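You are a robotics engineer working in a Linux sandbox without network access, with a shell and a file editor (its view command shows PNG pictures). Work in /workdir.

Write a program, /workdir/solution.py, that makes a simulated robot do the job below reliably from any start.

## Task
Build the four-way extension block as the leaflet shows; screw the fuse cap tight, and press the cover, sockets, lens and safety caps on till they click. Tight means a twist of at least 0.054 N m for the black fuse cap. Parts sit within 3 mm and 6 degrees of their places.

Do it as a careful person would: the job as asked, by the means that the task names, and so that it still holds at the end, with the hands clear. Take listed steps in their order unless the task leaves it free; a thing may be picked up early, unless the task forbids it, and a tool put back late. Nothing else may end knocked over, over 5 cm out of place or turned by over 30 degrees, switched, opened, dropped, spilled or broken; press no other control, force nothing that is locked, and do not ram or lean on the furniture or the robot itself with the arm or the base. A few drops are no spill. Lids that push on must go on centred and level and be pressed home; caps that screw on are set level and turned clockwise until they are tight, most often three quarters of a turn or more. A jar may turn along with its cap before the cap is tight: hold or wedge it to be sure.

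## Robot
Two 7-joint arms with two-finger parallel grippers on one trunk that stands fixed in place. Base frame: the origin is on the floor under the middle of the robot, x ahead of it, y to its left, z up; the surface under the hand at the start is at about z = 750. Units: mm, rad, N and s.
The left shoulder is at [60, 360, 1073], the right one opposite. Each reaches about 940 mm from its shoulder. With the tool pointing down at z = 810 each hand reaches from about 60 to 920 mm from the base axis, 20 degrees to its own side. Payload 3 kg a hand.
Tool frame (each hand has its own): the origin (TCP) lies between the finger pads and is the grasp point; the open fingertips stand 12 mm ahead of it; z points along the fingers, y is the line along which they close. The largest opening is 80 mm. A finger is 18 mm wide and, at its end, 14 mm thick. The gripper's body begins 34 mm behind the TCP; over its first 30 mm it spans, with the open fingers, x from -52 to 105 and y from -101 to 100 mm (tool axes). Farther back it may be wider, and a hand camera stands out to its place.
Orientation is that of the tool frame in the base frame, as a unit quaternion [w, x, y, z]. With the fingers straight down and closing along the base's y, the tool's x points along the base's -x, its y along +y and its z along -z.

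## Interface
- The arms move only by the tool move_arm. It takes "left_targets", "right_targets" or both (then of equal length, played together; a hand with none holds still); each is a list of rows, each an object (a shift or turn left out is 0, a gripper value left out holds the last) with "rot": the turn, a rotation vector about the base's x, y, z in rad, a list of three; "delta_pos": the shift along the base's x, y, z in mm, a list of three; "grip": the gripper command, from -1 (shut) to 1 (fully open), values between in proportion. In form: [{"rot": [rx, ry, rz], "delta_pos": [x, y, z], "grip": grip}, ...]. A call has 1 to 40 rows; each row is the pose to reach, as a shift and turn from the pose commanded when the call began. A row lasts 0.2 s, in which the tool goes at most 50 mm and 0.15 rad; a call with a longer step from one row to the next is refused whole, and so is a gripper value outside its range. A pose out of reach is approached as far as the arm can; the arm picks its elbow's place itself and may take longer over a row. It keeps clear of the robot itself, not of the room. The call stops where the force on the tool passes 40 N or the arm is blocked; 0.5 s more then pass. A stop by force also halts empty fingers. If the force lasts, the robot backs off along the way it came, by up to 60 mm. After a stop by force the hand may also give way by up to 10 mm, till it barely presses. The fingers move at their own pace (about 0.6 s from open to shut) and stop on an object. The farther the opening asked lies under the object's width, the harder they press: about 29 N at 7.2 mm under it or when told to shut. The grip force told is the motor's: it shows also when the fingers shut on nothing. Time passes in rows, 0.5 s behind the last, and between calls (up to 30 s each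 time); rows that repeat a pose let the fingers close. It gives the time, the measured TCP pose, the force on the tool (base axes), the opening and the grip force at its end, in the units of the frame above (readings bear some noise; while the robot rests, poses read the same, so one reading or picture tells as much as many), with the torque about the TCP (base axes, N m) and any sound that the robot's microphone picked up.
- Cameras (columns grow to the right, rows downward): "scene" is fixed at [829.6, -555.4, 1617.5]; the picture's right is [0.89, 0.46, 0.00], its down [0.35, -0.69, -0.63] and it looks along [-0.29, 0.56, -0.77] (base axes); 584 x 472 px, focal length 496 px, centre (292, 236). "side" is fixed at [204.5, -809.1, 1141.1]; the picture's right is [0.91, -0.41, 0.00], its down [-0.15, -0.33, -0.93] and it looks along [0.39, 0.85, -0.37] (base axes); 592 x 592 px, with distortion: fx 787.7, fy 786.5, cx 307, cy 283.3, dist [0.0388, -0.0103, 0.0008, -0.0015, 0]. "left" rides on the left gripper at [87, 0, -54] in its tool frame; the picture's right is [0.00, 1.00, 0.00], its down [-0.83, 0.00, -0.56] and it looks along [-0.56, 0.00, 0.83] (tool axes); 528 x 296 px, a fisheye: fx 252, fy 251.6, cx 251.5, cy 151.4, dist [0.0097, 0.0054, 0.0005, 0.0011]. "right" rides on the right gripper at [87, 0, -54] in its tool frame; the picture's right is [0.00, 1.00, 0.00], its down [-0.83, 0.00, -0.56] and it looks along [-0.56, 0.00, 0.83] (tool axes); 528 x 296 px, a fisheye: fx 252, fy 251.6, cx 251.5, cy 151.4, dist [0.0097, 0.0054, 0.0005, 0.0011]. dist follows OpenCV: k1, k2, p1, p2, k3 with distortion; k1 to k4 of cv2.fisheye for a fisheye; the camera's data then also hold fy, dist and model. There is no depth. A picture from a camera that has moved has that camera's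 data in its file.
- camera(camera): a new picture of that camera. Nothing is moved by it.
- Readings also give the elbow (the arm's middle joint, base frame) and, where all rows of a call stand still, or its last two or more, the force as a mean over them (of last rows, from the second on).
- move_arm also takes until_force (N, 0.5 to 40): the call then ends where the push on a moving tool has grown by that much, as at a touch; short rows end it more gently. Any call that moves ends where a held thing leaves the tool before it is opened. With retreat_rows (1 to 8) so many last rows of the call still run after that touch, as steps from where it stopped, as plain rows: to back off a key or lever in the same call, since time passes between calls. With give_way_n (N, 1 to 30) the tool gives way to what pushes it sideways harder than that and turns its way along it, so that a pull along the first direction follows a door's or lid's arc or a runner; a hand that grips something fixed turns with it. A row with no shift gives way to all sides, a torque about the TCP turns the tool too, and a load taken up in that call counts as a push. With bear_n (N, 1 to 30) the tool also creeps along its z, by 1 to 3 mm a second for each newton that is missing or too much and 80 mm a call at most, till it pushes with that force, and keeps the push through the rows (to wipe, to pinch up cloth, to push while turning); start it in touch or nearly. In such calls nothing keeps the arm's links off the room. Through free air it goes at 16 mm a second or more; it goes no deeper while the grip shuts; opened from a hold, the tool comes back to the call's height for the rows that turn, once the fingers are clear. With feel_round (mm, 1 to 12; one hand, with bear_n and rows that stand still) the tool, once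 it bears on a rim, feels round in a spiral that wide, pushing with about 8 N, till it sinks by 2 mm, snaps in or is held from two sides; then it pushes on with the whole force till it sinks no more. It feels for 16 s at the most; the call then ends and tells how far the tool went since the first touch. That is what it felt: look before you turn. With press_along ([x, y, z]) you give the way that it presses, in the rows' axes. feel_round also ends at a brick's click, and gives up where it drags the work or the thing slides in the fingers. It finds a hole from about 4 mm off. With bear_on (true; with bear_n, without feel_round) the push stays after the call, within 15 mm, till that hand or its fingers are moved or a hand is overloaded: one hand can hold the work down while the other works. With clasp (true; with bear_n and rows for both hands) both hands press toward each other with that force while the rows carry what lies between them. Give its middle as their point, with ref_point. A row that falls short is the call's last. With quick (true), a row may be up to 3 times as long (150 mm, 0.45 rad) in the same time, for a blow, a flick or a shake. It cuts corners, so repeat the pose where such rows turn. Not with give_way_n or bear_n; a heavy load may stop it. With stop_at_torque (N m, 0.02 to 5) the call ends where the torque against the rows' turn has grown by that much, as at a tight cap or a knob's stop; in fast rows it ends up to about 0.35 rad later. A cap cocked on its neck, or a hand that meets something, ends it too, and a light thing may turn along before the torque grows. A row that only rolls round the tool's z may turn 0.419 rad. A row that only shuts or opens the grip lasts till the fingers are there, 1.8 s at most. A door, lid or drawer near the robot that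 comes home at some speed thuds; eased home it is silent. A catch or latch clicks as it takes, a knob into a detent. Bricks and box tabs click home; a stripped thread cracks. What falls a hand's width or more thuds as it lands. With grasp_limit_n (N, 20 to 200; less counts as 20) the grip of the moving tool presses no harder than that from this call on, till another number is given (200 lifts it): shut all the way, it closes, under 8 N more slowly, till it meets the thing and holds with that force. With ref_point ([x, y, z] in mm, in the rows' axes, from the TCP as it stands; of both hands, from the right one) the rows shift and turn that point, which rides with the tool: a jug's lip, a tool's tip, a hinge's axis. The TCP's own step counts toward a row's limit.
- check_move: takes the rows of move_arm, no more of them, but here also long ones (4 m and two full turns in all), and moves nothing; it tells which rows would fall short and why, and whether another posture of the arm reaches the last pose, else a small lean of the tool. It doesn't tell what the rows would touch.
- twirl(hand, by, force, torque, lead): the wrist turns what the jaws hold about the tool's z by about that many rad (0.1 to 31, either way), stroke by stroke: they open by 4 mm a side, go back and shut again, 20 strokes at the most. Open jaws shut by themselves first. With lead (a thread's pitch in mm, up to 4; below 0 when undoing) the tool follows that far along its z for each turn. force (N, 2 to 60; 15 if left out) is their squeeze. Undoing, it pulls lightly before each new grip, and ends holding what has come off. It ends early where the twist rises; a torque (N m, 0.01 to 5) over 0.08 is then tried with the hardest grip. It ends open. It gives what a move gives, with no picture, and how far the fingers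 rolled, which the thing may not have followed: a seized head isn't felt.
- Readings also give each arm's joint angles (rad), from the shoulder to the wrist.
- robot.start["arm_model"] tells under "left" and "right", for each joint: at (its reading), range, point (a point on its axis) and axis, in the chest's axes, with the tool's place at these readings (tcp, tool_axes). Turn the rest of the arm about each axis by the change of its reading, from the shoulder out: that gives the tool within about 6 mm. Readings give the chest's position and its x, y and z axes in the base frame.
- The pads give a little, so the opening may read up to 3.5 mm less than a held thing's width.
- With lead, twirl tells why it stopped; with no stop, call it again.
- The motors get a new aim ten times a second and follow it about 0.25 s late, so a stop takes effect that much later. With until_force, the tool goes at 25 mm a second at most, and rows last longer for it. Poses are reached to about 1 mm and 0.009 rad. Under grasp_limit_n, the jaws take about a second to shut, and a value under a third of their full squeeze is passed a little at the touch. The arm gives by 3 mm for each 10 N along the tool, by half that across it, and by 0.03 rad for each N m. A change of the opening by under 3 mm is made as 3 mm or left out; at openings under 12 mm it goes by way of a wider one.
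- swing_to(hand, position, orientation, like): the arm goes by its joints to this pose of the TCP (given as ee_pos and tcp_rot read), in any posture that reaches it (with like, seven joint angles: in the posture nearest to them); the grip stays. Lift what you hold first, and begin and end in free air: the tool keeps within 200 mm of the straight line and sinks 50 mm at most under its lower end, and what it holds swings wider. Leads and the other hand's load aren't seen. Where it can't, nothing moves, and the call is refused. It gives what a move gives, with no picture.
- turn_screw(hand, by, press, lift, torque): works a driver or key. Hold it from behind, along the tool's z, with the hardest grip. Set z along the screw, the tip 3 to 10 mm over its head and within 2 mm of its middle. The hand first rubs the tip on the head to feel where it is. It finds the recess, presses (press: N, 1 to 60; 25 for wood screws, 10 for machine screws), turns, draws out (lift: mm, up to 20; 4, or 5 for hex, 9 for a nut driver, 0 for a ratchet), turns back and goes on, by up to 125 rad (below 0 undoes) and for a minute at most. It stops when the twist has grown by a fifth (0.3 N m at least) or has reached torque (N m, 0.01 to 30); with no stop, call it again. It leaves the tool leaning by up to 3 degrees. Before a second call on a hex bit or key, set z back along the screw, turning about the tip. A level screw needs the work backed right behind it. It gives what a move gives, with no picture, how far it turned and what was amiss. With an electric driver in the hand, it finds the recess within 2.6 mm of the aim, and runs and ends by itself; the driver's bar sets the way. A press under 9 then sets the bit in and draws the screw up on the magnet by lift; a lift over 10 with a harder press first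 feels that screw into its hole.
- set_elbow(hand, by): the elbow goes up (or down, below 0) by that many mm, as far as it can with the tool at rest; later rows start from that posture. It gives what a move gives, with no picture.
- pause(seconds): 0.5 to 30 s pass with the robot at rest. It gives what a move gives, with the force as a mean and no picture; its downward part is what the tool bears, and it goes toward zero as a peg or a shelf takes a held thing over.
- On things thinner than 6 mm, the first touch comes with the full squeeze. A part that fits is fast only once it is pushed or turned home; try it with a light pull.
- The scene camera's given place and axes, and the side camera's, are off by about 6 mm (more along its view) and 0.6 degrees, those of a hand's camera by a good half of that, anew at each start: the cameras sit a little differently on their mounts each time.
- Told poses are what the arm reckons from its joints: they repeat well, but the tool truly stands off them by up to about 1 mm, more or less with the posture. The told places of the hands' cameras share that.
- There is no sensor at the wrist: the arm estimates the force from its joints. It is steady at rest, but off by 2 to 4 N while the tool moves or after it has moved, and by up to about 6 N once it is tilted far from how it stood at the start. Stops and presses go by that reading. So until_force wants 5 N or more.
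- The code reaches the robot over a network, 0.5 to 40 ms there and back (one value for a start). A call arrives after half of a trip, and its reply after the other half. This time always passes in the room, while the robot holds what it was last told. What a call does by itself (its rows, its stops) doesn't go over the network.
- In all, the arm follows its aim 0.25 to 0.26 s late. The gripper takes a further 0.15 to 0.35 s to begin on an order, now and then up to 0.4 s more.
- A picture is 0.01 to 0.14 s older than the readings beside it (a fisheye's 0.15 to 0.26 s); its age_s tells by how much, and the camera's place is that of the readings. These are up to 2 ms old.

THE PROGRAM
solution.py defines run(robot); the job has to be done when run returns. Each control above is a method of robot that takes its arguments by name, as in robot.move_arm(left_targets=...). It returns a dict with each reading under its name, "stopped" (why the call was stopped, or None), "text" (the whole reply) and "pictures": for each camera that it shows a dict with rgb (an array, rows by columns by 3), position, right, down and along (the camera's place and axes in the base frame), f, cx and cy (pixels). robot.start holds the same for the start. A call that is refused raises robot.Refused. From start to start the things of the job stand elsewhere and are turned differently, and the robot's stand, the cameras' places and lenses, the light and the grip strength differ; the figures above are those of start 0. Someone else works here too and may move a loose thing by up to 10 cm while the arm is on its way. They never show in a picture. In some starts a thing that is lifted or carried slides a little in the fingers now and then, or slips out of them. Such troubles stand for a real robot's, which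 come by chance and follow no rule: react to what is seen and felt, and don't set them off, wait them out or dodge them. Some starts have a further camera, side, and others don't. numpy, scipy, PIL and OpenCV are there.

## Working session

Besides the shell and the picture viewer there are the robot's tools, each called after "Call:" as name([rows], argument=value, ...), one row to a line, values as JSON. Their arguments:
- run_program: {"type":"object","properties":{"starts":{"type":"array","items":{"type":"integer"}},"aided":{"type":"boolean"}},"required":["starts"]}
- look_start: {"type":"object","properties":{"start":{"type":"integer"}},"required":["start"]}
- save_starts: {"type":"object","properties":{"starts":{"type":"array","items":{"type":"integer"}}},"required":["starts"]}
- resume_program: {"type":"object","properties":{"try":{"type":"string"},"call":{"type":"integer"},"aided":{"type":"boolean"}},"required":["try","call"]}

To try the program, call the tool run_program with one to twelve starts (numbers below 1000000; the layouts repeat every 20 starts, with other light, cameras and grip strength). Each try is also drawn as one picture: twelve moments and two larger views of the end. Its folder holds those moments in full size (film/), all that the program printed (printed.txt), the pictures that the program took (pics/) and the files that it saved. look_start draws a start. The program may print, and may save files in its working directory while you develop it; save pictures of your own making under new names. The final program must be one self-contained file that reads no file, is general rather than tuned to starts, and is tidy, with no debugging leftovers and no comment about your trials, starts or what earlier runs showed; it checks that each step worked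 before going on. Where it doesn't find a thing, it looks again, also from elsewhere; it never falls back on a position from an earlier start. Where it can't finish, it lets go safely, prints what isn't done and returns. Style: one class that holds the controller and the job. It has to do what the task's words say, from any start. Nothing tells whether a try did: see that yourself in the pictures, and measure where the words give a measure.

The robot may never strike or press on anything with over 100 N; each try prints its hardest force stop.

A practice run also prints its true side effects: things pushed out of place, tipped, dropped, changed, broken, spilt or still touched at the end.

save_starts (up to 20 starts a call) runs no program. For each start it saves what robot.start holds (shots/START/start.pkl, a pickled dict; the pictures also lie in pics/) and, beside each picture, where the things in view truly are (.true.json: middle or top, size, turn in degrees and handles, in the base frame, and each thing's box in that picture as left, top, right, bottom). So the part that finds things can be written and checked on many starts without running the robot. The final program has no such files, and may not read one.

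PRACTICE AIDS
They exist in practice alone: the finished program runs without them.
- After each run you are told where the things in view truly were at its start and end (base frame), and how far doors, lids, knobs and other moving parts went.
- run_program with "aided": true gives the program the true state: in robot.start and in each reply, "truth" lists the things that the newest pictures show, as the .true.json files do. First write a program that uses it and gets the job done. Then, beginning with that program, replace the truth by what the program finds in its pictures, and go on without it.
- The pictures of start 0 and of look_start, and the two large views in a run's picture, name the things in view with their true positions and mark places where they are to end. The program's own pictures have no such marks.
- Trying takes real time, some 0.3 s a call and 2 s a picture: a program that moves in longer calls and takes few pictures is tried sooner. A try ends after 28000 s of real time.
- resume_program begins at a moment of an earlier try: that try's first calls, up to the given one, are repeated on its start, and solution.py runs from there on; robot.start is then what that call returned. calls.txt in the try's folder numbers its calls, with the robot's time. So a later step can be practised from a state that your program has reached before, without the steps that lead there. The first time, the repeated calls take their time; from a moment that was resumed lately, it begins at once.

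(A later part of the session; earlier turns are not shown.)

```bash
cd /workdir; sed -n 520,1000p solution.py
```

```text
            edges = visible_edges(view, body, poses[n], screens)
            offsets, strength = match_edges(view, edges, reach)
            moved = project(view.lens, np.array([carry(trial[n], edges.points) for trial in trials]))
            slopes.append(dot(moved - edges.pixels, edges.across).T / 1e-3)
            misses.append(offsets)
            weights.append(edges.weights)
            trusts.append(np.clip((strength - 0.08) / 0.25, 0, 1))
        slopes, misses, weights, trusts = map(np.concatenate, (slopes, misses, weights, trusts))
        change = np.zeros(len(spread))
        for width in np.geomspace(reach / 2, 0.5, 5):
            rest = misses - slopes @ change
            weighted = slopes.T * (weights * trusts / (1 + (rest / width) ** 2) ** 2 / 0.6 ** 2)
            normal = weighted @ slopes + np.eye(len(spread))
            change = np.linalg.solve(normal, weighted @ misses - scaled)
        scaled += change
    close = np.exp(-0.5 * ((misses - slopes @ change) / 0.8) ** 2)
    return Record(unknowns=scaled * spread, doubt=np.sqrt(np.diag(np.linalg.inv(normal))) * spread,
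                  support=weights.sum(), quality=(weights * trusts * close).sum() / max(weights.sum(), 1.0))


def sight(view, body, others=()):
    """What fit_edges needs of a body in a view; the fingers and others (body, pose) may hide it."""
    back = inverse(view.eye)
    return view, body, [(screen, back @ pose) for screen, pose in [*view.screens, *others]]


def likeness(values, colour):
    """How likely, from 0 to 1, balanced pixels show a colour in some light or shade."""
    first, last, slack, brightness = COLOURS[colour]
    logs, level, streak = np.log(values + 10), values.mean(-1), np.subtract(last, first)
    hue = logs[..., ::2] - logs[..., 1:2] - first
    off_hue = length(hue - np.clip(hue @ streak / (streak @ streak), 0, 1)[..., None] * streak) / slack
    off_level = np.log((level + 10) / (np.clip(level, *brightness) + 10)) / 0.18
    match = 1 / (1 + off_hue ** 4 + off_level ** 4)
    if colour in GLARES:
        match = np.maximum(match, 0.5 * likeness(values, GLARES[colour]))
    return match * (1 - 0.8 * likeness(values, "mat")) if colour == "black" else match


def colour_score(view, points, colours, seen):
    """How well the picture bears out the colours of the seen face points (last axis but one)."""
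    values = pixels_at(view.image, project(view.lens, points)) * view.gain
    total = weight = 0.0
    for colour in set(colours.astype(int)) - {COLOUR_NAMES.index("window")}:
        mine = colours == colour
        count = seen[..., mine].sum(-1)
        hits = (likeness(values[..., mine, :], COLOUR_NAMES[colour]) * seen[..., mine]).sum(-1)
        total, weight = total + hits / np.maximum(count, 1) ** 0.6, weight + count ** 0.4
    return total / np.maximum(weight, 1)


def colour_match(view, body, screens, pose):
    """The colour score of a body at a pose in the camera's frame."""
    points = carry(pose, body.faces[:, :3])
    return colour_score(view, points, body.faces[:, 6], in_sight(view, points, [(body, pose), *screens]))


def measure(views, body, pose, spread, others=(), frame=None, reaches=(4, 3, 2, 2)):
    """The body's pose near the given one, with a score from 0 to 1 for how well the views show it.

    spread is the expected error along and about the axes of frame (else of the body's middle)."""
    frame = shift(*carry(pose, (body.low + body.high) / 2)) if frame is None else frame
    if body.round and abs(pose[:3, 2] @ frame[:3, 2]) > 0.9:
        spread = (*spread[:5], 1e-4)
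    sights = [sight(view, body, others) for view in views]
    backs = [inverse(view.eye) for view in views]
    within = inverse(frame) @ pose

    def place(step):
        return frame @ nudge(np.eye(4), step) @ within

    fit = fit_edges(sights, lambda step: [back @ place(step) for back in backs], spread, reaches)
    pose = place(fit.unknowns)
    colour = np.mean([colour_match(*seen, back @ pose) for seen, back in zip(sights, backs)])
    return Record(body=body, pose=pose, support=fit.support, score=fit.quality * colour * min(1, fit.support / 8))


def clearest(found):
    return max(found, key=lambda item: item.score)


def unless_beaten(expected, rivals, margin=1.25):
    """The expected finding, or the clearest rival if that is clearer by the margin."""
    rival = clearest([expected, *rivals])
    return rival if rival.score > margin * expected.score + 0.03 else expected


def polished(views, seen, others):
    """A finding that may lean, fitted anew from poses round it as long as it grows clearer."""
    for _ in range(4):
        frame = shift(*middle(seen))
        starts = [nudge(frame, sign * step) @ inverse(frame) @ seen.pose
                  for step in np.diag([0, 0, 5, 0.1, 0.1, 0])[2:5] for sign in (1, -1)]
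        last, seen = seen, unless_beaten(seen, [measure(views, seen.body, pose, FREE, others, reaches=WIDE)
                                                for pose in starts], 1.05)
        if seen is last:
            break
    return seen


def levels_near(ground, *places):
    return {ground(place[:2] + aside) for place in places for aside in itertools.product((-18, 18), repeat=2)}


def footing(ground, item):
    """The heights on which a finding may rest: a small part on that under its middle, a long one on any near it."""
    return levels_near(ground, middle(item)) if item.body.span.max() > 2 * BROAD else {ground(middle(item)[:2])}


def spots_of(view, sign, centre, radius):
    """Places like a mark in the level plane round centre, the likeliest first."""
    ticks = np.arange(-radius - sign.size, radius + sign.size, sign.size / 4)
    grid = np.stack([*np.meshgrid(ticks, ticks), np.zeros((len(ticks),) * 2)], -1) + centre
    points = carry(inverse(view.eye), grid)
    inner = cv2.GaussianBlur(pixels_at(view.image, project(view.lens, points)), (0, 0), 0.7) * view.gain
    ring = np.array([np.roll(inner, offset, (0, 1))
                     for offset in ((4, 0), (3, 3), (0, 4), (-3, 3), (-4, 0), (-3, -3), (0, -4), (3, -3))])
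    blob = np.minimum(length(ring - inner), length((ring + np.roll(ring, 4, 0)) / 2 - inner))
    steps = length(ring) - length(inner) if sign.hole else blob
    contrast = np.sort(steps / (length(ring) + length(inner) + 30), axis=0)[:4].mean(0)
    rating = cv2.GaussianBlur(contrast * likeness(np.median(ring, 0) if sign.hole else inner, sign.colour), (0, 0), 1.2)
    peaks = (rating == cv2.dilate(rating, np.ones((7, 7)))) & (rating > 0.02) & (length(grid - centre) < radius)
    peaks[peaks] = in_sight(view, points[peaks], sight(view, None)[2])
    return grid[peaks][np.argsort(-rating[peaks])]


def likely_poses(view, way, spot):
    """Turns a part in a stance about its mark, held near spot; gives the poses, the likeliest first."""
    body, offset = way.body, carry(way.rest, way.mark.point)
    count = int(np.clip(2 * length((carry(way.rest, body.corners) - offset)[:, :2]).max(), 36, 240))
    yaws = np.arange(count) * 2 * np.pi / count if not body.round or abs(way.rest[2, 2]) < 0.99 else [0]
    poses = np.array([shift(*spot) @ spin(z=yaw) @ shift(*-offset) @ way.rest for yaw in yaws])
    back, faces = inverse(view.eye), body.faces[::1 + len(body.faces) // 1000]
    points = np.array([carry(back @ pose, faces[:, :3]) for pose in poses])
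    seen = dot(faces[:, 3:6] @ (back @ poses)[:, :3, :3].transpose(0, 2, 1), unit(points)) < -0.3
    seen &= in_sight(view, points, [])
    colours = colour_score(view, points, faces[:, 6], seen)
    ticks = np.linspace(-3, 3, 7) if body.span.max() > BROAD else np.linspace(-0.45, 0.45, 17) * way.mark.size
    slips = np.array([(x, y, 0) for x in ticks for y in ticks])
    rated = []
    for n in np.argsort(-colours)[:max(36, count // 4) if colours.max() > 0.25 else 0]:
        edges = visible_edges(view, body, back @ poses[n])
        pixels = project(view.lens, carry(back, carry(poses[n], edges.points)[:, None] + slips))
        outside, inside = (pixels_at(view.image, pixels + side * edges.across[:, None]) for side in (1.5, -1.5))
        strength = np.minimum(edge_strength(edges, outside - inside, (outside + inside).mean(-1) / 2), 0.35)
        fits = edges.weights @ strength / max(edges.weights.sum(), 4)
        best = np.argsort(-fits)[:5]
        fits = fits[best] * colour_score(view, points[n] + slips[best, None] @ view.eye[:3, :3], faces[:, 6], seen[n])
        rated.append((fits.max(), shift(*slips[best[fits.argmax()]]) @ poses[n]))
    return [pose for _, pose in sorted(rated, key=lambda pair: -pair[0])]


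def search(view, stances, ground, centre, radius, others=(), tries=4):
    """Parts that the view shows in one of the stances within radius of centre (x, y), the clearest first.

    ground(place) gives the height of the surface; marks on others (body, pose) are passed over."""
    eye, back, screens, found = view.eye[:3, 3], inverse(view.eye), sight(view, None, others)[2], []
    for way in stances:
        height, tried = carry(way.rest, way.mark.point)[2], set()
        for n, spot in enumerate(spots_of(view, way.mark, np.r_[centre, ground(centre) + height], radius)[:50]):
            ray = (eye - spot) / (eye[2] - spot[2])
            for level in levels_near(ground, *[spot + rise * ray for rise in (-30, 0, 30)]):
                place = spot + (level + height - spot[2]) * ray
                beyond = carry(back, [place - min(height - 1, 16) * ray])
                if level in levels_near(ground, place) and in_sight(view, beyond, screens)[0]:
                    tried.add(n)
                    poses = likely_poses(view, way, place)[:4]
                    fits = [measure([view], way.body, pose, FLAT, others) for pose in poses]
                    found += [item for item in fits if level in footing(ground, item)]
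            if len(tried) == tries:
                break
    return apart(item for item in found if item.score > FAINT and stands_free(item, others))


def stances_near(item):
    """The stances that come nearest to how a loose part is tilted."""
    ways = item.kind.stances + item.kind.falls
    upness = [(item.pose @ inverse(way.rest))[2, 2] for way in ways]
    return [way for way, up in zip(ways, upness) if up > max(upness) - 1e-3]


def middle(item):
    return carry(item.pose, (item.body.low + item.body.high) / 2)


def share_in(item, body, pose):
    """The share of a finding's top that lies in a body, or nearly so."""
    points = carry(item.pose, item.body.faces[::2, :3])
    top = points[points[:, 2] >= np.quantile(points[:, 2], 0.6)]
    return np.mean(gap_to(body, carry(inverse(pose), top)) < 2)


def stands_free(item, others):
    return all(share_in(item, *other) < 0.25 for other in others)


def overlap(first, second):
    """Whether two findings take up much of the same room."""
    return max(share_in(first, second.body, second.pose), share_in(second, first.body, first.pose)) > 0.3


def apart(found):
    """The findings, the clearest first, without those that overlap a clearer one."""
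    kept = []
    for item in sorted(found, key=lambda item: -item.score):
        if item.score > FAINT and not any(overlap(item, other) for other in kept):
            kept.append(item)
    return kept


# ----------------------------------------------------------------------------------- arms

UPPER_ARM, FOREARM, LONGEST_STRETCH = 327, 393, 710
ROLL_MIDDLE, ROLL_RANGE = -0.785, 2.6
MEETING = 480, -60, TABLE_Z + 230
PARKED = [0, -0.76, 0, 2.88, 0, 1.02, 0]
# The joints' shares in a swivel of the elbow, and the third joint's angle that keeps it a little inward.
SWIVEL = np.array([-0.8, 0, 1, 0, -0.85, 0, -0.45])
TUCKED = -0.32


def wrist_of(arm, tool):
    """For a tool pose: the wrist's distance from the shoulder and, with the elbow up, the last joint's angle."""
    shoulder = carry(inverse(tool), arm.shoulder) + (0, 0, 207)
    stretch = np.hypot(length(shoulder[:2]) - 88, shoulder[2])
    slope = np.arccos(np.clip((stretch ** 2 + FOREARM ** 2 - UPPER_ARM ** 2) / (2 * FOREARM * stretch), 0.3, 1))
    forearm = shoulder + stretch * np.tan(slope) * tool[2, :3]
    return stretch, wrapped(arm.side * np.arctan2(forearm[1], forearm[0]), ROLL_MIDDLE)


def effort(arm, tool):
    """How awkward a tool pose, and the way down to it, is for the arm; infinite out of reach."""
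    stretch, roll = wrist_of(arm, tool)
    roll_range = ROLL_RANGE - 0.6 * (tool[2, 2] > -0.5)
    if max(stretch, wrist_of(arm, raised(tool, 60))[0]) > LONGEST_STRETCH or abs(roll - ROLL_MIDDLE) > roll_range:
        return np.inf
    crossing = max(-arm.side * tool[1, 3] - 180, 0)
    return 0.04 * roll ** 2 + stretch / 2000 + max(stretch - 685, 0) / 50 + crossing / 30


def fingers_of(arm, tool):
    return [(FINGER, tool @ spin(z=turn) @ shift(y=arm.opening / 2)) for turn in (0, np.pi)]


def has_room(tool, width, obstacles):
    return not any(collide(*pair) for pair in itertools.product(obstacles, hand_bodies(tool, width)))


def approach(arm, kind, grip, pose, obstacles):
    """The easiest of a part's like poses at which the hand has room for a grip: (effort, pose)."""
    poses = like_poses(kind, pose)
    for cost, n in sorted((effort(arm, like @ grip.frame), n) for n, like in enumerate(poses)):
        if cost < np.inf and has_room(poses[n] @ grip.frame, grip.width, obstacles):
            return cost, poses[n]
    return np.inf, None


def offer(arm, hold):
    """The tool pose, pointing across to the other arm, that holds a part out as upright as can be; or None."""
    lean = arm.side * max(np.arcsin(np.clip(hold.frame[2, 2], -1, 1)), 0)
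    tools = [shift(*MEETING) @ spin(x=lean) @ spin(z=yaw * DEG) @ hold.frame for yaw in range(0, 360, 15)]
    tools = [tool for tool in tools if abs(tool[0, 2]) < 0.1 and arm.side * tool[1, 2] < 0.1]
    return min((tool for tool in tools if effort(arm, tool) < np.inf), key=lambda tool: effort(arm, tool), default=None)


def within_reach(arm, tool):
    """The tool pose, drawn toward the shoulder as far as it takes to reach it."""
    for _ in range(200):
        if wrist_of(arm, tool)[0] > LONGEST_STRETCH + 3:
            tool = shift(*3 * unit(arm.shoulder[:2] - tool[:2, 3])) @ tool
    return tool


def posture_of(arm, tool):
    """A tool pose as x, y, z, lean about x and y, and yaw; the yaw is one that the wrist can make."""
    axis = np.cross((0, 0, -1), tool[:3, 2])
    lean = unit(axis) * np.arctan2(length(axis), -tool[2, 2])
    level = spin(*-lean) @ tool @ DOWN
    outward = np.arctan2(*(tool[:2, 3] - arm.shoulder[:2])[::-1])
    yaw = wrapped(np.arctan2(level[1, 0], level[0, 0]), outward + arm.side * wrist_of(arm, tool)[1])
    return np.r_[tool[:3, 3], lean[:2], yaw]


def tool_at(posture):
    return shift(*posture[:3]) @ spin(*posture[3:5]) @ spin(z=posture[5]) @ DOWN


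# ------------------------------------------------------------------------------------ job

TOUCH_N, PRESS_N = 7, 30
CAP_TORQUE, CAP_PITCH, CAP_TURNS = 0.12, 1.5, 3
OFFSETS = (0, 0), (4, 0), (-4, 0), (0, 4), (0, -4)
PRODS = grips("y", 0, 0)
SPIRAL = np.reshape([(0.16 * angle * np.sin(angle), 0.16 * angle * np.cos(angle))
                     for angle in np.sqrt(np.arange(1, 61) * 9.0)], (-1, 3, 2))


class Job:
    """Drives both arms and keeps track of the block, the loose parts and the fitted ones."""

    def __init__(self, robot):
        self.robot = robot
        self.arms = [Record(name=name, side=side, mount=MOUNT, gain=None, block=None, held=None,
                            shoulder=np.add(robot.start["chest position"], robot.start["arm_model"][name]["point"][0]))
                     for name, side in (("left", 1), ("right", -1))]
        self.block = shift(z=TABLE_Z + BOARD_THICKNESS)
        self.loose, self.fitted, self.decoys, self.snags = [], [], [], []
        self.covered = np.mgrid[-100:215:5, -440:440:5, 0:1].reshape(3, -1).T
        self.lost_at, self.survey_yaws = np.zeros(3), itertools.cycle((0, -0.8, -1.6))
        self.clicks = self.pops = 0
        self.note(robot.start)
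        for arm in self.arms:
            arm.aim = arm.pose

    def run(self):
        """Does the leaflet's steps as far as they work out, and ends with empty hands clear of the block."""
        try:
            self.find_block()
            self.take_stock()
            for kind, goal in LEAFLET:
                self.fit(kind, goal)
                self.secure()
            print("The extension block is built.")
        except Exception as trouble:
            print(f"Stopped: {trouble}. Not fitted: {', '.join(kind.name for kind, _ in LEAFLET[len(self.fitted):])}.")
        for arm in self.arms:
            with contextlib.suppress(RuntimeError, self.robot.Refused):
                if arm.held:
                    self.set_down(arm, arm.held.way.source)
                self.park(arm)

    # ---- moving

    def note(self, reply):
        """Takes the readings of a reply."""
        for arm in self.arms:
            arm.pose = shift(*reply[arm.name + "_ee_pos"])
            arm.pose[:3, :3] = Rotation.from_quat(np.roll(reply[arm.name + "_tcp_rot"], -1)).as_matrix()
            arm.opening, arm.joints = reply[arm.name + "_opening"], np.array(reply[arm.name + "_joint angles"])
            if arm.held and arm.opening < min(arm.held.opening - 3, 0.6 * arm.held.opening):
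                arm.held = None
        self.listen(reply)

    def listen(self, reply):
        """Counts the sounds of parts that click home or pop loose."""
        sounds = " ".join(line for line in reply["text"].splitlines() if line.startswith("heard"))
        self.clicks += sounds.count("snap") + sounds.count("click")
        self.pops += sounds.count("pop")

    def move(self, arm, poses, opening=None, touching=False, **options):
        """Plays tool poses as rows and tells whether they ran to their end.

        arm.aim is where the last command puts the tool in free air; readings there correct it."""
        steps = [step_between(arm.aim, pose) for pose in poses]
        grip = {} if opening is None else {"grip": min(opening, 80) / 40 - 1}
        rows = [{"delta_pos": step[:3].tolist(), "rot": step[3:].tolist(), **grip} for step in steps]
        reply = self.robot.move_arm(**{arm.name + "_targets": rows}, **options)
        self.note(reply)
        finished = not reply["stopped"] and "out of reach" not in reply["text"]
        error = step_between(poses[-1], arm.pose)
        share = 1 if not finished else 0 if touching else 1 if length(error[:3]) > 2 else 0.3
        arm.aim = nudge(poses[-1], share * error)
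        return finished

    def swing(self, arm, tool, joints):
        """Goes by the joints to a tool pose, in the posture nearest to the given one."""
        orientation = np.roll(Rotation.from_matrix(tool[:3, :3]).as_quat(), 1)
        with contextlib.suppress(self.robot.Refused):
            self.note(self.robot.swing_to(hand=arm.name, position=tool[:3, 3].tolist(),
                                          orientation=orientation.tolist(), like=list(map(float, joints))))
            arm.aim = arm.pose

    def clear_above(self, arm, tool):
        """The tool pose, raised till the hand and what it holds pass over everything."""
        bodies = hand_bodies(tool, arm.opening) + ([(arm.held.body, tool @ arm.held.pose)] if arm.held else [])
        lowest = min(carry(pose, body.corners)[:, 2].min() for body, pose in bodies)
        highest = max(carry(pose, body.corners)[:, 2].max() for body, pose in self.things())
        return raised(tool, max(highest + 12 - lowest, 0))

    def travel(self, arm, target, opening=None):
        """Goes up, across and down to a tool pose, and tells whether it got there."""
        start, end = posture_of(arm, arm.aim), posture_of(arm, target)
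        count = int(max(length(end[:3] - start[:3]) / 38, length(end[3:] - start[3:]) / 0.13)) + 2
        across = [within_reach(arm, self.clear_above(arm, tool_at(posture)))
                  for posture in np.linspace(start, end, count)]
        corners = [arm.aim, *across]
        path = [pose for leg in zip(corners, corners[1:]) for pose in straight(*leg)]
        for n in range(0, len(path), 10):
            if not self.move(arm, path[n:n + 10], opening):
                return False
            if abs(arm.joints[2] - TUCKED) > 0.25:
                self.swing(arm, arm.aim, arm.joints + (TUCKED - arm.joints[2]) * SWIVEL)
        return misfit(FINGER, path[-1], target) < 0.5 or self.move(arm, straight(arm.aim, target), opening)

    def lower(self, arm, target, force, stride=2.0):
        """Sinks to a tool pose, or till the push grows by force; gives the height left over it."""
        self.move(arm, straight(arm.aim, target, stride)[:40], touching=True, until_force=force)
        return arm.pose[2, 3] - target[2, 3]

    def set_opening(self, arm, opening):
        if not self.move(arm, [arm.aim], opening, touching=True):
            self.move(arm, [arm.aim], opening, touching=True)

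    def rise(self, arm, by):
        self.move(arm, straight(arm.aim, raised(arm.aim, by), 15))

    def park(self, arm):
        """Takes a hand out of the other one's way."""
        rest = shift(*arm.shoulder + (300, 10 * arm.side, -50)) @ DOWN
        if misfit(FINGER, arm.pose, rest) > 10:
            self.travel(arm, within_reach(arm, raised(self.clear_above(arm, arm.aim), 30)))
            self.swing(arm, rest, PARKED)
        if misfit(FINGER, arm.pose, rest) > 10 and not self.travel(arm, rest):
            raise RuntimeError(f"the {arm.name} arm is blocked")

    def other(self, arm):
        return self.arms[arm is self.arms[0]]

    def nearer_arm(self, point):
        return min(self.arms, key=lambda arm: length(arm.shoulder - point))

    # ---- seeing

    def things(self, block=None, without=None):
        """The block and the loose parts, as (body, pose)."""
        block = self.block if block is None else block
        return [(BASE.body, block), *[(kind.body, block @ goal) for kind, goal in self.fitted],
                *[(item.body, item.pose) for item in self.loose if item is not without]]

    def ground(self, place):
        """The height of the table, the mat or the block at a place."""
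        x, y = np.subtract(place, self.block[:2, 3]) @ self.block[:2, :2]
        if abs(x) < BASE.body.high[0] and abs(y) < BASE.body.high[1]:
            return self.block[2, 3] + DECKS[len(self.fitted)]
        on_mat = BOARD.low[0] < x < BOARD.high[0] and abs(y) < BOARD.high[1]
        return self.block[2, 3] - (0 if on_mat else BOARD_THICKNESS)

    def on_block(self, point):
        return self.ground(point[:2]) > self.block[2, 3]

    def look(self, arm):
        """A new view from a hand at rest."""
        self.note(self.robot.pause(seconds=0.5))
        reply = self.robot.camera(camera=arm.name)
        self.listen(reply)
        view = view_of(reply["pictures"][arm.name])
        view.tool = view.eye @ inverse(MOUNT)
        view.tool[:3, 3] = arm.pose[:3, 3]
        view.eye = view.tool @ arm.mount
        view.gain = white_balance(view) if arm.gain is None else arm.gain
        view.screens = fingers_of(arm, view.tool)
        if all(other.gain is not None for other in self.arms):
            shown = pixels_at(view.image, project(view.lens, carry(inverse(view.eye) @ self.block, self.covered)))
            self.covered = self.covered[likeness(shown * view.gain, "mat") < 0.6]
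        return view

    def look_from(self, arm, tool, opening=80):
        self.park(self.other(arm))
        self.travel(arm, within_reach(arm, self.clear_above(arm, tool)), opening)
        return self.look(arm)

    def find_pads(self, arm, view):
        """Roughly places a hand's camera by where it shows the open finger pads."""
        guesses = [view.tool @ MOUNT @ shift(*offset) @ inverse(MOUNT)
                   for offset in itertools.product((-4, 0, 4), (-4, 0, 4), (-10, 0, 10))]
        bare = Record(**{**vars(view), "eye": view.tool @ MOUNT, "screens": []})
        pads = clearest(measure([bare], OPEN_PADS, guess, (6, 6, 6, 1e-4, 1e-4, 1e-4), reaches=(7, 5, 3, 2))
                        for guess in guesses)
        arm.mount = inverse(pads.pose) @ bare.eye
        view.eye = view.tool @ arm.mount

    def find_block(self):
        """Looks over the table for the base, then measures it with each hand."""
        for x, y in ((560, 130), (560, -60), (640, 280), (400, 200), (400, -200), (620, -280)):
            arm = self.arms[y < 0]
            view = self.look_from(arm, shift(x, y, TABLE_Z + 220) @ DOWN)
            self.find_pads(arm, view)
            found = search(view, BASE.stances, lambda place: self.block[2, 3], np.array([x + 60, y]), 300, tries=6)
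            if found and found[0].score > CLEAR and all(self.calibrate(arm, found[0].pose) for arm in self.arms):
                self.block = nudge(self.arms[0].block, step_between(*[arm.block for arm in self.arms]) / 2)
                return
```

```bash
cd /workdir; sed -n 1000,1536p solution.py
```

```text
                return
        raise RuntimeError("the base was not found")

    def calibrate(self, arm, block):
        """Finds how the camera sits on a hand, and where that hand has the base, from views all round."""
        views, arm.block = [], block
        for y, z, yaw in ((60, 210, 0), (105, 130, 0), (105, 80, 60), (105, 80, -90), (105, 110, -165)):
            tool = shift(*carry(arm.block, (0, 0, z)) + (0, arm.side * y, 0)) @ spin(z=arm.side * yaw * DEG) @ DOWN
            views.append(self.look_from(arm, tool))
            if len(views) == 1:
                self.find_pads(arm, views[0])
            sights = [sight(view, BASE.body) for view in views] + [(view, OPEN_PADS, []) for view in views]

            def mount_and_block(step):
                return nudge(np.eye(4), step[:6]) @ arm.mount, nudge(arm.block, step[6:])

            def place(step):
                mount, base = mount_and_block(step)
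                return [inverse(view.tool @ mount) @ base for view in views] + [inverse(mount)] * len(views)

            spread = (1, 1, 1, 0.006, 0.006, 0.006, 8, 8, 2, 1e-4, 1e-4, 0.03)
            fit = fit_edges(sights, place, spread, (7, 5, 4, 3, 2, 2))
            arm.mount, arm.block = mount_and_block(fit.unknowns)
        arm.gain, arm.home = views[0].gain, arm.block
        return fit.quality > 0.4

    def survey(self):
        """Views of the whole work place, each time from another side."""
        yaw = next(self.survey_yaws)
        return [self.look_from(arm, shift(*self.block[:3, 3] + (x, arm.side * y, 150)) @ spin(z=arm.side * yaw) @ DOWN)
                for arm in self.arms[::-1] for x, y in ((50, 130), (50, 350), (-140, 350), (-140, 130))]

    def spot(self, kind, views, fallen=False):
        """Adds the parts of a kind that are still missing, as far as the views show them."""
        stances = kind.stances + kind.falls if fallen else kind.stances
        tries = 14 if fallen and kind is FUSE else 8 if kind is SOCKET else 2 + fallen
        found = [item for view in views for item in
                 search(view, stances, self.ground, carry(view.tool, (-35, 0, 0))[:2], 210, self.things(), tries)]
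        home = raised(self.block @ LEAFLET[len(self.fitted)][1], 3)
        found += [measure(views, kind.body, home, FREE, self.things(), reaches=WIDE)] if fallen else []
        for item in found:
            item.kind, item.views = kind, []
            item.score *= 0.7 ** self.doubts(item) * (1 + 0.4 * (fallen and length(middle(item) - self.lost_at) < 130))
        for item in apart(found)[:self.missing(kind) + fallen]:
            if self.missing(kind) and (not fallen or self.examine(item)):
                self.loose.append(item)
            elif self.missing(kind):
                self.doubt(item)

    def doubt(self, item):
        """Gives up a finding that a closer look has not borne out."""
        self.decoys.append(middle(item))
        self.forget(item)

    def doubts(self, item):
        """How often a closer look at this place has shown nothing."""
        return sum(length(middle(item) - place) < 15 for place in self.decoys)

    def examine(self, item):
        """Finds how a part that may have fallen lies, from views all round; tells whether it is there."""
        kind, centre, others = item.kind, middle(item), self.things()
        arm = self.nearer_arm(centre)
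        yaw = np.arctan2(*(centre - arm.shoulder)[1::-1]) + arm.side * ROLL_MIDDLE
        views = [self.look_from(arm, shift(*centre) @ shift(z=45) @ spin(z=yaw + arm.side * turn) @ DOWN)
                 for turn in (-2, 0, 2)]
        guesses = [guess for view in views for way in kind.stances + kind.falls
                   for guess in search(view, [way], self.ground, centre[:2], 25 + kind.body.span.max() / 4, others, 2)]
        lying, leaning = ([measure(views, guess.body, guess.pose, spread, others, reaches=WIDE * 2)
                           for guess in [item, *guesses]] for spread in (FLAT, ASKEW))
        best = polished(views, clearest(leaning), others)
        leaning += [best, *[measure(views, best.body, best.pose @ twin, FREE, others) for twin in kind.twins]]
        found = [seen for seen in [*lying, *leaning, polished(views, clearest(leaning), others)]
                 if seen.score > 0.8 * CLEAR and stands_free(seen, others)]
        for seen in lying:
            seen.score *= 1.15
        if found:
            seen = max(found, key=lambda seen: seen.score * seen.support ** 0.5)
            item.body, item.pose, item.views = seen.body, seen.pose, views
        return bool(found)

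    def missing(self, kind):
        return sum(other is kind for other, _ in LEAFLET[len(self.fitted):]) - len(self.stock(kind))

    def stock(self, kind):
        return [item for item in self.loose if item.kind is kind]

    def forget(self, item):
        self.loose = [other for other in self.loose if other is not item]

    def take_stock(self, lost=None):
        """Finds the loose parts, beginning with those that are hardest to mistake."""
        views, self.loose = self.survey(), []
        for kind in (COVER, SWITCH, GREEN, BLUE, BROWN, SAFETY_CAP, SOCKET, LENS, INLET, FUSE_CAP, FUSE):
            if self.missing(kind) and kind is not lost:
                self.spot(kind, views)
        if lost:
            self.spot(lost, views, fallen=True)

    def track_block(self, arm, view, screen):
        """Measures the block anew by its outermost parts that sit fast; a screen (body, pose) hides some of it."""
        members = [(BASE, np.eye(4)), *self.fitted]
        fast = [n for n, (kind, _) in enumerate(members) if kind is COVER or kind is SOCKET] or [0]
        things = [*self.things(arm.block), screen]
        sights = [sight(view, things[n][0], things[:n] + things[n + 1:]) for n in fast]

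        def fit_from(start, spread, support=20):
            fit = fit_edges(sights, lambda step: [back @ nudge(start, step) @ members[n][1] for n in fast], spread)
            return Record(pose=nudge(start, fit.unknowns), score=fit.quality * min(1, fit.support / support),
                          support=max(fit.support, support))

        flat, back = levelled(arm.block, arm.home[2, 3]), inverse(view.eye)
        seen = clearest(fit_from(start, (1, 1, 0.2, 1e-4, 1e-4, 0.005)) for start in (flat, arm.home))
        seen = unless_beaten(seen, [fit_from(shift(x, y, 1) @ flat, (3, 3, 1.5, 0.01, 0.03, 0.015), seen.support)
                                    for x, y in ((0, 0), (0, 7), (0, -7), (5, 0), (-5, 0))])
        if seen.score > CLEAR:
            arm.block = seen.pose

    def track_held(self, arm, view):
        """Measures how the part sits in the fingers: as it was gripped, unless it clearly slid."""
        held = arm.held

        def fit_from(pose, spread):
            return measure([view], held.body, pose, spread, self.things(arm.block), frame=view.tool)

        gripped = view.tool @ held.gripped
        seen = unmoved = fit_from(gripped, (0.5, 0.3, 0.1, 1e-3, 1e-3, 1e-3))
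        sunk = [fit_from(raised(gripped, -drop), (0.4, 0.3, 1.5, 1e-3, 1e-3, 1e-3)) for drop in (0, 3, 7)]
        seen = unless_beaten(seen, sunk)
        seen = unless_beaten(seen, [fit_from(shift(*x * view.tool[:3, 0]) @ seen.pose, (2, 0.3, 0.2, 1e-3, 1e-3, 1e-3))
                                    for x in (-4, 0, 4)])
        if held.body.span[:2].min() > BROAD:
            seen = unless_beaten(seen, [fit_from(view.tool @ spin(y=turn) @ inverse(view.tool) @ seen.pose,
                                                 (2, 0.3, 1, 1e-3, 0.1, 1e-3)) for turn in (-0.1, 0, 0.1)])
        held.pose = inverse(view.tool) @ seen.pose
        if seen is not unmoved:
            held.gripped = held.pose

    # ---- planning

    def transfer(self, arms, item, start, end, obstacles, also=()):
        """The cheapest way to take a part from one pose, also clear of some bodies there, to another."""
        best, final = Record(cost=np.inf, arm=None, item=item), self.on_block(end[:3, 3])
        for grip, arm in itertools.product(item.kind.grips, arms):
            straight_on = grip.exact and (grip.frame[2, 2] < -0.999 or item.kind is not FUSE_CAP)
            if grip.cost >= best.cost or final and not straight_on:
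                continue
            taking, source = approach(arm, item.kind, grip, start, [*also, *obstacles])
            if grip.cost + taking < best.cost:
                leaving, target = approach(arm, item.kind, grip, end, obstacles)
                if grip.cost + taking + leaving < best.cost:
                    best = Record(cost=grip.cost + taking + leaving, arm=arm, item=item, grip=grip, source=source,
                                  target=inverse(self.block) @ target, final=final, onward=None)
        return best

    def pick_ups(self, arms, item, pinches, cost, obstacles):
        """The ways in which a hand has room to pick up a fallen part from above, the handiest first."""
        ways = []
        for hold, source, arm in itertools.product(pinches, like_poses(item.kind, item.pose), arms):
            tool = source @ hold.frame
            if tool[2, 2] < -0.68:
                extra = hold.cost + effort(arm, tool) + 6 * (1 + tool[2, 2]) + 4 * abs(tool[2, 1])
                ways.append(Record(cost=cost + extra, arm=arm, item=item, grip=hold, source=source, final=False))
        for way in sorted(ways, key=lambda way: way.cost):
            if way.cost < np.inf and has_room(way.source @ way.grip.frame, way.grip.width, obstacles):
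                yield way

    def rescue(self, arms, item, goal, obstacles):
        """A way to pass a fallen part to the other hand, which takes it the right way up; else into the open."""
        kind = item.kind
        places = [place @ spin(z=turn) for place in self.free_places(item)[:9:3] for turn in (0, np.pi)]
        for way in self.pick_ups(arms, item, kind.holds, 20, obstacles):
            way.offer = offer(way.arm, way.grip)
            for end in [] if way.offer is None else [goal] if kind.tippy else places:
                way.onward = self.transfer([self.other(way.arm)], item, way.offer @ inverse(way.grip.frame), end,
                                           obstacles, hand_bodies(way.offer, way.grip.width))
                if way.onward.arm:
                    return way
        foot = np.r_[middle(item)[:2], carry(item.pose, item.body.corners)[:, 2].min()]
        places = self.free_places(item, 32)
        for way in self.pick_ups(arms, item, kind.fetches, 30, obstacles):
            for place in places:
                end = shift(*place[:3, 3] - foot) @ way.source
                if effort(way.arm, end @ way.grip.frame) < np.inf:
                    way.target, way.onward = inverse(self.block) @ end, None
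                    return way
        return Record(cost=np.inf, arm=None, item=item)

    def free_places(self, item, margin=14):
        """Poses on bare mat where a part can be set down, the handiest for both arms first."""
        taken = np.vstack([self.covered, *[carry(inverse(self.block) @ pose, body.points)
                                           for body, pose in self.things(without=item)]])[:, :2]
        places = [self.block @ shift(x, y) for x in (-76, 0, 90, 130, 180) for y in range(-400, 401, 40)
                  if not (np.abs(taken - (x, y)) < item.kind.body.span[:2] / 2 + margin).all(1).any()]
        return sorted(places, key=lambda pose: max(length(pose[:3, 3] - arm.shoulder) for arm in self.arms))

    def route(self, arms, item, goal, obstacles):
        """The next transfer for a part: to its goal, or to a place where it can be gripped anew."""
        best = self.transfer(arms, item, item.pose, goal, obstacles)
        detour = 12 if item.kind.tippy else 2
        tries = 3 if best.cost > detour + 1 else 0
        for place in self.free_places(item) if tries else ():
            first = self.transfer(arms, item, item.pose, place, obstacles)
            if first.cost < np.inf:
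                first.cost += detour + self.transfer(self.arms, item, place, goal, obstacles).cost
            best = min(best, first, key=lambda way: way.cost)
            tries -= 1 if first.cost < np.inf else 0.2
            if tries <= 0:
                break
        return best if best.cost < np.inf else self.rescue(arms, item, goal, obstacles)

    def plan(self, arms, item, goal):
        """A part's route.  For a stray part it keeps off holders, and off places where a pinch failed, if it can."""
        obstacles = [(BOARD, self.block), (SURROUNDINGS, self.block), *self.things(without=item)]
        if item.views:
            holders = [carry(self.block, self.covered + (x / 2, y / 2, HOLDER_HEIGHT)) for x, y in OFFSETS]
            hazards = cloud(np.vstack(holders + self.snags)), np.eye(4)
            way = self.route(arms, item, self.block @ goal, [*obstacles, hazards])
            if way.arm:
                return way
        return self.route(arms, item, self.block @ goal, obstacles)

    # ---- taking

    def settle(self, views, item):
        """A loose part's pose, as the last of the views has it: level on what bears it, unless it clearly leans."""
        others, centre = self.things(without=item), middle(item)
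        ray = (centre - views[0].eye[:3, 3]) / (centre[2] - views[0].eye[2, 3])
        poses = [levelled(shift(*(z + way.rest[2, 3] - item.pose[2, 3]) * ray) @ item.pose @ inverse(way.rest), z)
                 @ spin(z=turn) @ way.rest
                 for way in stances_near(item) for z in levels_near(self.ground, centre) for turn in (0, np.pi)]
        flat = clearest(measure(views, item.body, pose, (3, 3, 0.15, 1e-4, 1e-4, 0.15), others, reaches=WIDE)
                        for pose in poses)
        leaning = [measure(views, item.body, shift(*z * ray) @ item.pose, FREE, others, reaches=WIDE)
                   for z in (-6, 0, 6)]
        seen = unless_beaten(flat, leaning, 1.1 if item.body.span[:2].min() > BROAD else 1.4)
        return measure(views[-1:], item.body, seen.pose, (1, 1, 0.01, 1e-4, 1e-4, 0.03), others)

    def confirm(self, view, item):
        """Updates a loose part's pose from a close view; tells whether it shows clearly."""
        others, radius = self.things(without=item), 20 + item.body.span.max() / 4
        seen = clearest([measure([view], item.body, shift(*offset) @ item.pose, FLAT, others) for offset in OFFSETS]
                        + search(view, stances_near(item), self.ground, middle(item)[:2], radius, others))
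        there = seen.score > (0.8 if item.views else 1.2) * CLEAR
        if there:
            item.body, item.pose = seen.body, seen.pose
        return there

    def look_for(self, arm, kind):
        """Looks round under a hand for a part that is not where it was thought to be."""
        self.lost_at = np.r_[arm.pose[:2, 3], self.block[2, 3]]
        views = [self.look_from(arm, shift(*self.lost_at) @ spin(z=arm.side * yaw) @ shift(-30, 0, 150) @ DOWN)
                 for yaw in (-1.6, 0)]
        self.spot(kind, views, fallen=True)

    def take(self, way, goal):
        """Looks closely at a part and picks it up; gives the transfer begun, or None."""
        arm, item, known, expected = way.arm, way.item, way.item.pose, middle(way.item)
        above = raised(way.source @ way.grip.frame, 55)
        asides = sorted((above @ spin(z=turn) for turn in (-0.8, 0.8)),
                        key=lambda tool: abs(wrist_of(arm, tool)[1] - ROLL_MIDDLE))
        first = self.look_from(arm, asides[self.doubts(item) % 2])
        if not self.confirm(first, item):
            return self.doubt(item)
        limit, way = way.cost + 2, self.plan([arm], item, goal)
        if way.cost > limit or length(middle(item) - expected) > 20:
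            return None
        second = self.look_from(arm, raised(way.source @ way.grip.frame, 25), way.grip.width + 14)
        seen = self.settle([first, second], item)
        if item.views:
            item.pose = known
            seen = unless_beaten(self.settle([*item.views, first, second], item), [seen])
        if seen.score < (FAINT if item.views else 0.85 * CLEAR):
            return self.doubt(item)
        item.pose = seen.pose
        way = self.plan([arm], item, goal)
        return way if way.cost < limit + 2 and self.pinch(way) else None

    def pinch(self, way):
        """Lowers the fingers round a measured part and lifts it; tells whether they got it."""
        arm, tool = way.arm, way.source @ way.grip.frame
        there = self.travel(arm, raised(tool, 22), way.grip.width + 9) and self.lower(arm, tool, TOUCH_N, 4) < 2.5
        if there:
            self.grasp(way, tool)
            self.forget(way.item)
        if not arm.held:
            self.snags += [carry(tool, (0, side * (way.grip.width / 2 + 12), 6)) for side in (1, -1)]
        self.rise(arm, 25)
        if not there:
            self.take_stock(way.item.kind)
        return arm.held is not None

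    def grasp(self, way, tool):
        """Closes the fingers near a tool pose; they stay shut only where they meet the part's width."""
        arm, grip = way.arm, way.grip
        self.set_opening(arm, 0)
        if abs(arm.opening - grip.width + 0.7) > min(2.5, grip.width / 2):
            self.set_opening(arm, max(arm.opening, grip.width) + 8)
            return
        offset = step_between(np.eye(4), inverse(arm.pose) @ tool) * (1, 0, 1, 0, 1, 0)
        pose = nudge(np.eye(4), offset) @ inverse(grip.frame)
        arm.held = Record(body=way.item.kind.body, pose=pose, gripped=pose, way=way, opening=arm.opening)

    def hand_over(self, way):
        """Passes a part from the hand that picked it up to the other one; gives the onward transfer, or None."""
        giver, onward, taker = way.arm, way.onward, way.onward.arm
        self.bring(giver, way.offer)
        if not giver.held:
            return None
        frame = way.grip.frame @ inverse(way.offer) @ onward.source @ onward.grip.frame
        pose = giver.pose @ giver.held.pose
        if self.travel(taker, pose @ frame @ shift(z=-90), onward.grip.width + 14):
            self.move(taker, straight(taker.aim, pose @ frame @ shift(z=-28), 20))
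            view = self.look(taker)
            seen = measure([view], way.item.kind.body, pose, (1, 1, 1, 0.02, 0.02, 0.02), fingers_of(giver, giver.pose))
            tool = (seen.pose if seen.score > CLEAR else pose) @ frame
            self.lower(taker, tool, TOUCH_N, 4)
            self.grasp(onward, tool)
        leaver = giver if taker.held else taker
        leaver.held = None
        self.set_opening(leaver, max(leaver.opening + 8, 13))
        self.move(leaver, straight(leaver.aim, leaver.aim @ shift(z=-80), 20))
        self.park(leaver)
        if taker.held:
            onward.source = [*self.free_places(way.item), way.source][0]
            return onward
        self.set_down(giver, way.source)
        return None

    # ---- fitting

    def bring(self, arm, tool):
        """Carries the held part to a tool pose; an arm that is hindered starts afresh from its rest."""
        for _ in range(2):
            if self.travel(arm, tool) or not arm.held:
                return
            self.park(arm)
        raise RuntimeError(f"the {arm.name} arm is blocked")

    def line_up(self, arm, target, heights):
        """Brings the held part over a pose on the block; gives the tool pose that seats it, or None."""
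        for height in heights:
            if arm.held:
                self.bring(arm, raised(arm.block @ target @ inverse(arm.held.pose), height))
            view = self.look(arm)
            if not arm.held:
                return None
            self.track_held(arm, view)
            self.track_block(arm, view, (arm.held.body, view.tool @ arm.held.pose))
        return arm.block @ target @ inverse(arm.held.pose)

    def rub(self, arm, seat, offsets):
        """Slides the held part through offsets from its seat under a light push; tells whether it sank."""
        height = arm.pose[2, 3]
        self.move(arm, [shift(x, y, height - seat[2, 3] - 1.8) @ seat for x, y in offsets], touching=True)
        return arm.pose[2, 3] < height - 0.6

    def insert(self, arm, kind, seat):
        """Lowers the held part into its place, feeling round where it catches; tells whether it is in."""
        clicks, pressed = self.clicks, 0
        if not self.move(arm, straight(arm.aim, raised(seat, kind.travel + 3))):
            return False
        for arc in [None, *SPIRAL]:
            if not arm.held:
                return False
            if arc is not None and not self.rub(arm, seat, arc):
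                continue
            left = self.lower(arm, shift(z=seat[2, 3] - arm.aim[2, 3] - 4) @ arm.aim, TOUCH_N) - 4
            if kind.clicks and left < kind.slack and self.clicks == clicks:
                self.press(arm)
                pressed += 1
            if self.clicks > clicks or pressed > 1 or left < kind.slack and not kind.clicks:
                return True
        return pressed > 0 if kind.clicks else arm.held is not None and left < kind.slack + 1.5

    def bed_in(self, arm):
        """Draws a slender part toward the end at which it is held, so that its far end drops off any ledge."""
        overhang = (arm.aim @ arm.held.pose - arm.aim)[:2, 3]
        if length(overhang) > BROAD:
            self.rub(arm, arm.aim, np.outer((-1.5, -2.5, -2.5, -2.5, -0.5), unit(overhang)))

    def press(self, arm, force=PRESS_N):
        self.lower(arm, raised(arm.aim, -20), force, 1.0)

    def release(self, arm):
        """Takes the load off the fingers, opens them and rises."""
        arm.held = None
        self.move(arm, [shift(*arm.pose[:3, 3] - arm.aim[:3, 3]) @ arm.aim], touching=True)
        self.set_opening(arm, max(arm.opening + 8, 13))
        self.rise(arm, 35)

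    def set_down(self, arm, pose):
        """Leaves the held part at a pose on the table."""
        seat = self.line_up(arm, inverse(arm.block) @ pose, [22])
        if seat is not None:
            self.lower(arm, raised(seat, -5), TOUCH_N)
        if arm.held:
            kind = arm.held.way.item.kind
            self.loose += [] if kind.tippy else [Record(kind=kind, body=kind.body, pose=pose, views=[])]
            self.release(arm)

    def twirl(self, arm, by):
        """Turns the fuse cap; gives how far the fingers rolled and whether the twist stopped them."""
        reply = self.robot.twirl(hand=arm.name, by=by, torque=CAP_TORQUE, lead=float(np.sign(by)) * CAP_PITCH)
        self.note(reply)
        arm.aim = arm.pose
        return reply["fingers rolled"], "torque" in (reply["stopped"] or "")

    def screw_tight(self, arm):
        """Runs the cap down its whole thread and gives it a last twist; tells whether it is tight."""
        rolled = 0
        for _ in range(8):
            turn, stopped = self.twirl(arm, 24)
            rolled += turn
            if arm.opening < 5:
                return False
            if stopped and turn < 0.5 and rolled > (CAP_TURNS - 0.7) * 2 * np.pi:
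                self.set_opening(arm, 0)
                self.move(arm, [arm.aim @ spin(z=0.03 * n) for n in range(1, 13)], touching=True)
                return True
            if stopped and turn < 0.5:
                self.twirl(arm, -rolled - 0.5)
                rolled = 0
        return False

    def prod(self, arm, point):
        """Presses on a point of the block with the shut fingers."""
        ways = [shift(*carry(arm.block, point)) @ spin(z=yaw) @ grip.frame
                for grip in PRODS for yaw in np.arange(4) * np.pi / 4]
        tool = min(ways, key=lambda tool: effort(arm, tool) + 30 * (1 + tool[2, 2]))
        self.travel(arm, raised(tool, 12), 0)
        self.lower(arm, raised(tool, -4), TOUCH_N)
        self.press(arm, PRESS_N + 5)
        self.rise(arm, 35)

    def inspect(self, arm, kind, goal, view):
        """Where a part that was let go at its goal has come to lie, or None if it is not there."""
        self.track_block(arm, view, (kind.body, arm.block @ goal))
        home, others, tip = arm.block @ goal, self.things(arm.block), min(kind.travel / kind.body.span[1], 0.2)
        seen = measure([view], kind.body, home, (1.5, 1.5, 0.3, 1e-3, 1e-3, 0.04), others)
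        rivals = [measure([view], kind.body, home @ shift(z=share * kind.travel) @ spin(x=turn), FREE, others)
                  for share, turn in ((0, 0), (1, 0), (0.5, tip), (0.5, -tip))]
        seen = unless_beaten(seen, [rival for rival in rivals if rival.pose[2, 3] > home[2, 3] - 2],
                             1 if kind.slender else 1.5)
        return seen if seen.score > FAINT else None

    def mount(self, way):
        """Brings the held part home; tells whether it sits there as it should."""
        arm, kind, clicks = way.arm, way.item.kind, self.clicks
        for heights in ((30, 6), (6,), (6,)):
            seat = self.line_up(arm, way.target, np.add(heights, kind.travel))
            if seat is None:
                return False
            if self.insert(arm, kind, seat):
                break
        else:
            if arm.held:
                self.set_down(arm, way.source)
            return False
        if kind.slender and arm.held:
            self.bed_in(arm)
        fast = self.screw_tight(arm) if kind is FUSE_CAP else False
        self.release(arm)
        view = self.look(arm)
        seen = self.inspect(arm, kind, way.target, view)
        sits = seen is not None and misfit(kind.body, seen.pose, arm.block @ way.target) < 3.5
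        for y in (-53, 78, -153) if kind is COVER else (0,):
            if sits and kind.clicks and self.clicks == clicks:
                self.prod(arm, carry(way.target, (0, y, kind.body.high[2])))
        if self.clicks > clicks if kind.clicks else fast if kind is FUSE_CAP else sits:
            return True
        if seen is not None:
            self.loose.append(Record(kind=kind, body=kind.body, pose=seen.pose, views=[view]))
        return False

    def choose(self, kind, goal):
        """The next transfer toward a goal, or None.  Of like parts, one on the block goes first, then the lowest."""
        there = [item for item in self.stock(kind) if self.on_block(middle(item))]
        ways = [self.plan(self.arms, item, goal) for item in there or self.stock(kind)]
        return min((way for way in ways if way.arm), key=lambda way: way.cost + way.item.pose[2, 3] / 10, default=None)

    def make_room(self, item):
        """Puts aside a part that lies close to one that no hand gets at; tells whether there is such a part."""
        for other in self.loose:
            gap = gap_to(other.body, carry(inverse(other.pose) @ item.pose, item.body.points)).min()
            goals = [inverse(self.block) @ place for place in self.free_places(other)
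                     if length(place[:3, 3] - middle(item)) > 100]
            if goals and gap < 25 and other is not item and not other.kind.tippy:
                way = self.plan(self.arms, other, goals[0])
                if way.arm:
                    self.convey(way, goals[0])
                    return True
        return False

    def convey(self, way, goal):
        """Carries out a transfer toward a goal; tells whether the part is fitted by it."""
        way = self.take(way, goal)
        if way and way.onward:
            way = self.hand_over(way)
        if way and not way.final:
            self.set_down(way.arm, self.block @ way.target)
        return bool(way and way.final and self.mount(way))

    def fit(self, kind, goal):
        """Does one step of the leaflet."""
        searches, self.snags = 0, []
        for _ in range(10):
            way = self.choose(kind, goal)
            while searches < 6 and (way is None or self.missing(kind) and not searches):
                if not searches or not any(map(self.make_room, self.stock(kind))):
                    self.take_stock(kind)
                way, searches = self.choose(kind, goal), searches + 1
            if way is None:
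                break
            if self.convey(way, goal):
                self.fitted.append((kind, goal))
                return
            if self.missing(kind):
                self.look_for(way.arm, kind)
        raise RuntimeError(f"the {kind.name} could not be fitted")

    def secure(self):
        """Where a part was heard to come loose, presses on the clicked ones in turn till it has clicked again."""
        places = [goal[1, 3] for kind, goal in self.fitted if kind.clicks]
        for y in dict.fromkeys(places[::-1]):
            if self.clicks - self.pops < len(places):
                top = max(goal[2, 3] + kind.body.high[2] for kind, goal in self.fitted
                          if abs(goal[1, 3] - y) < kind.body.high[1] + 15)
                arm = self.nearer_arm(carry(self.block, (0, y, top)))
                self.park(self.other(arm))
                self.prod(arm, (0, y, top))
        if self.clicks - self.pops < len(places):
            print("A part was heard to come loose and has not clicked again.")
        self.pops = self.clicks - len(places)


def run(robot):
    Job(robot).run()
```

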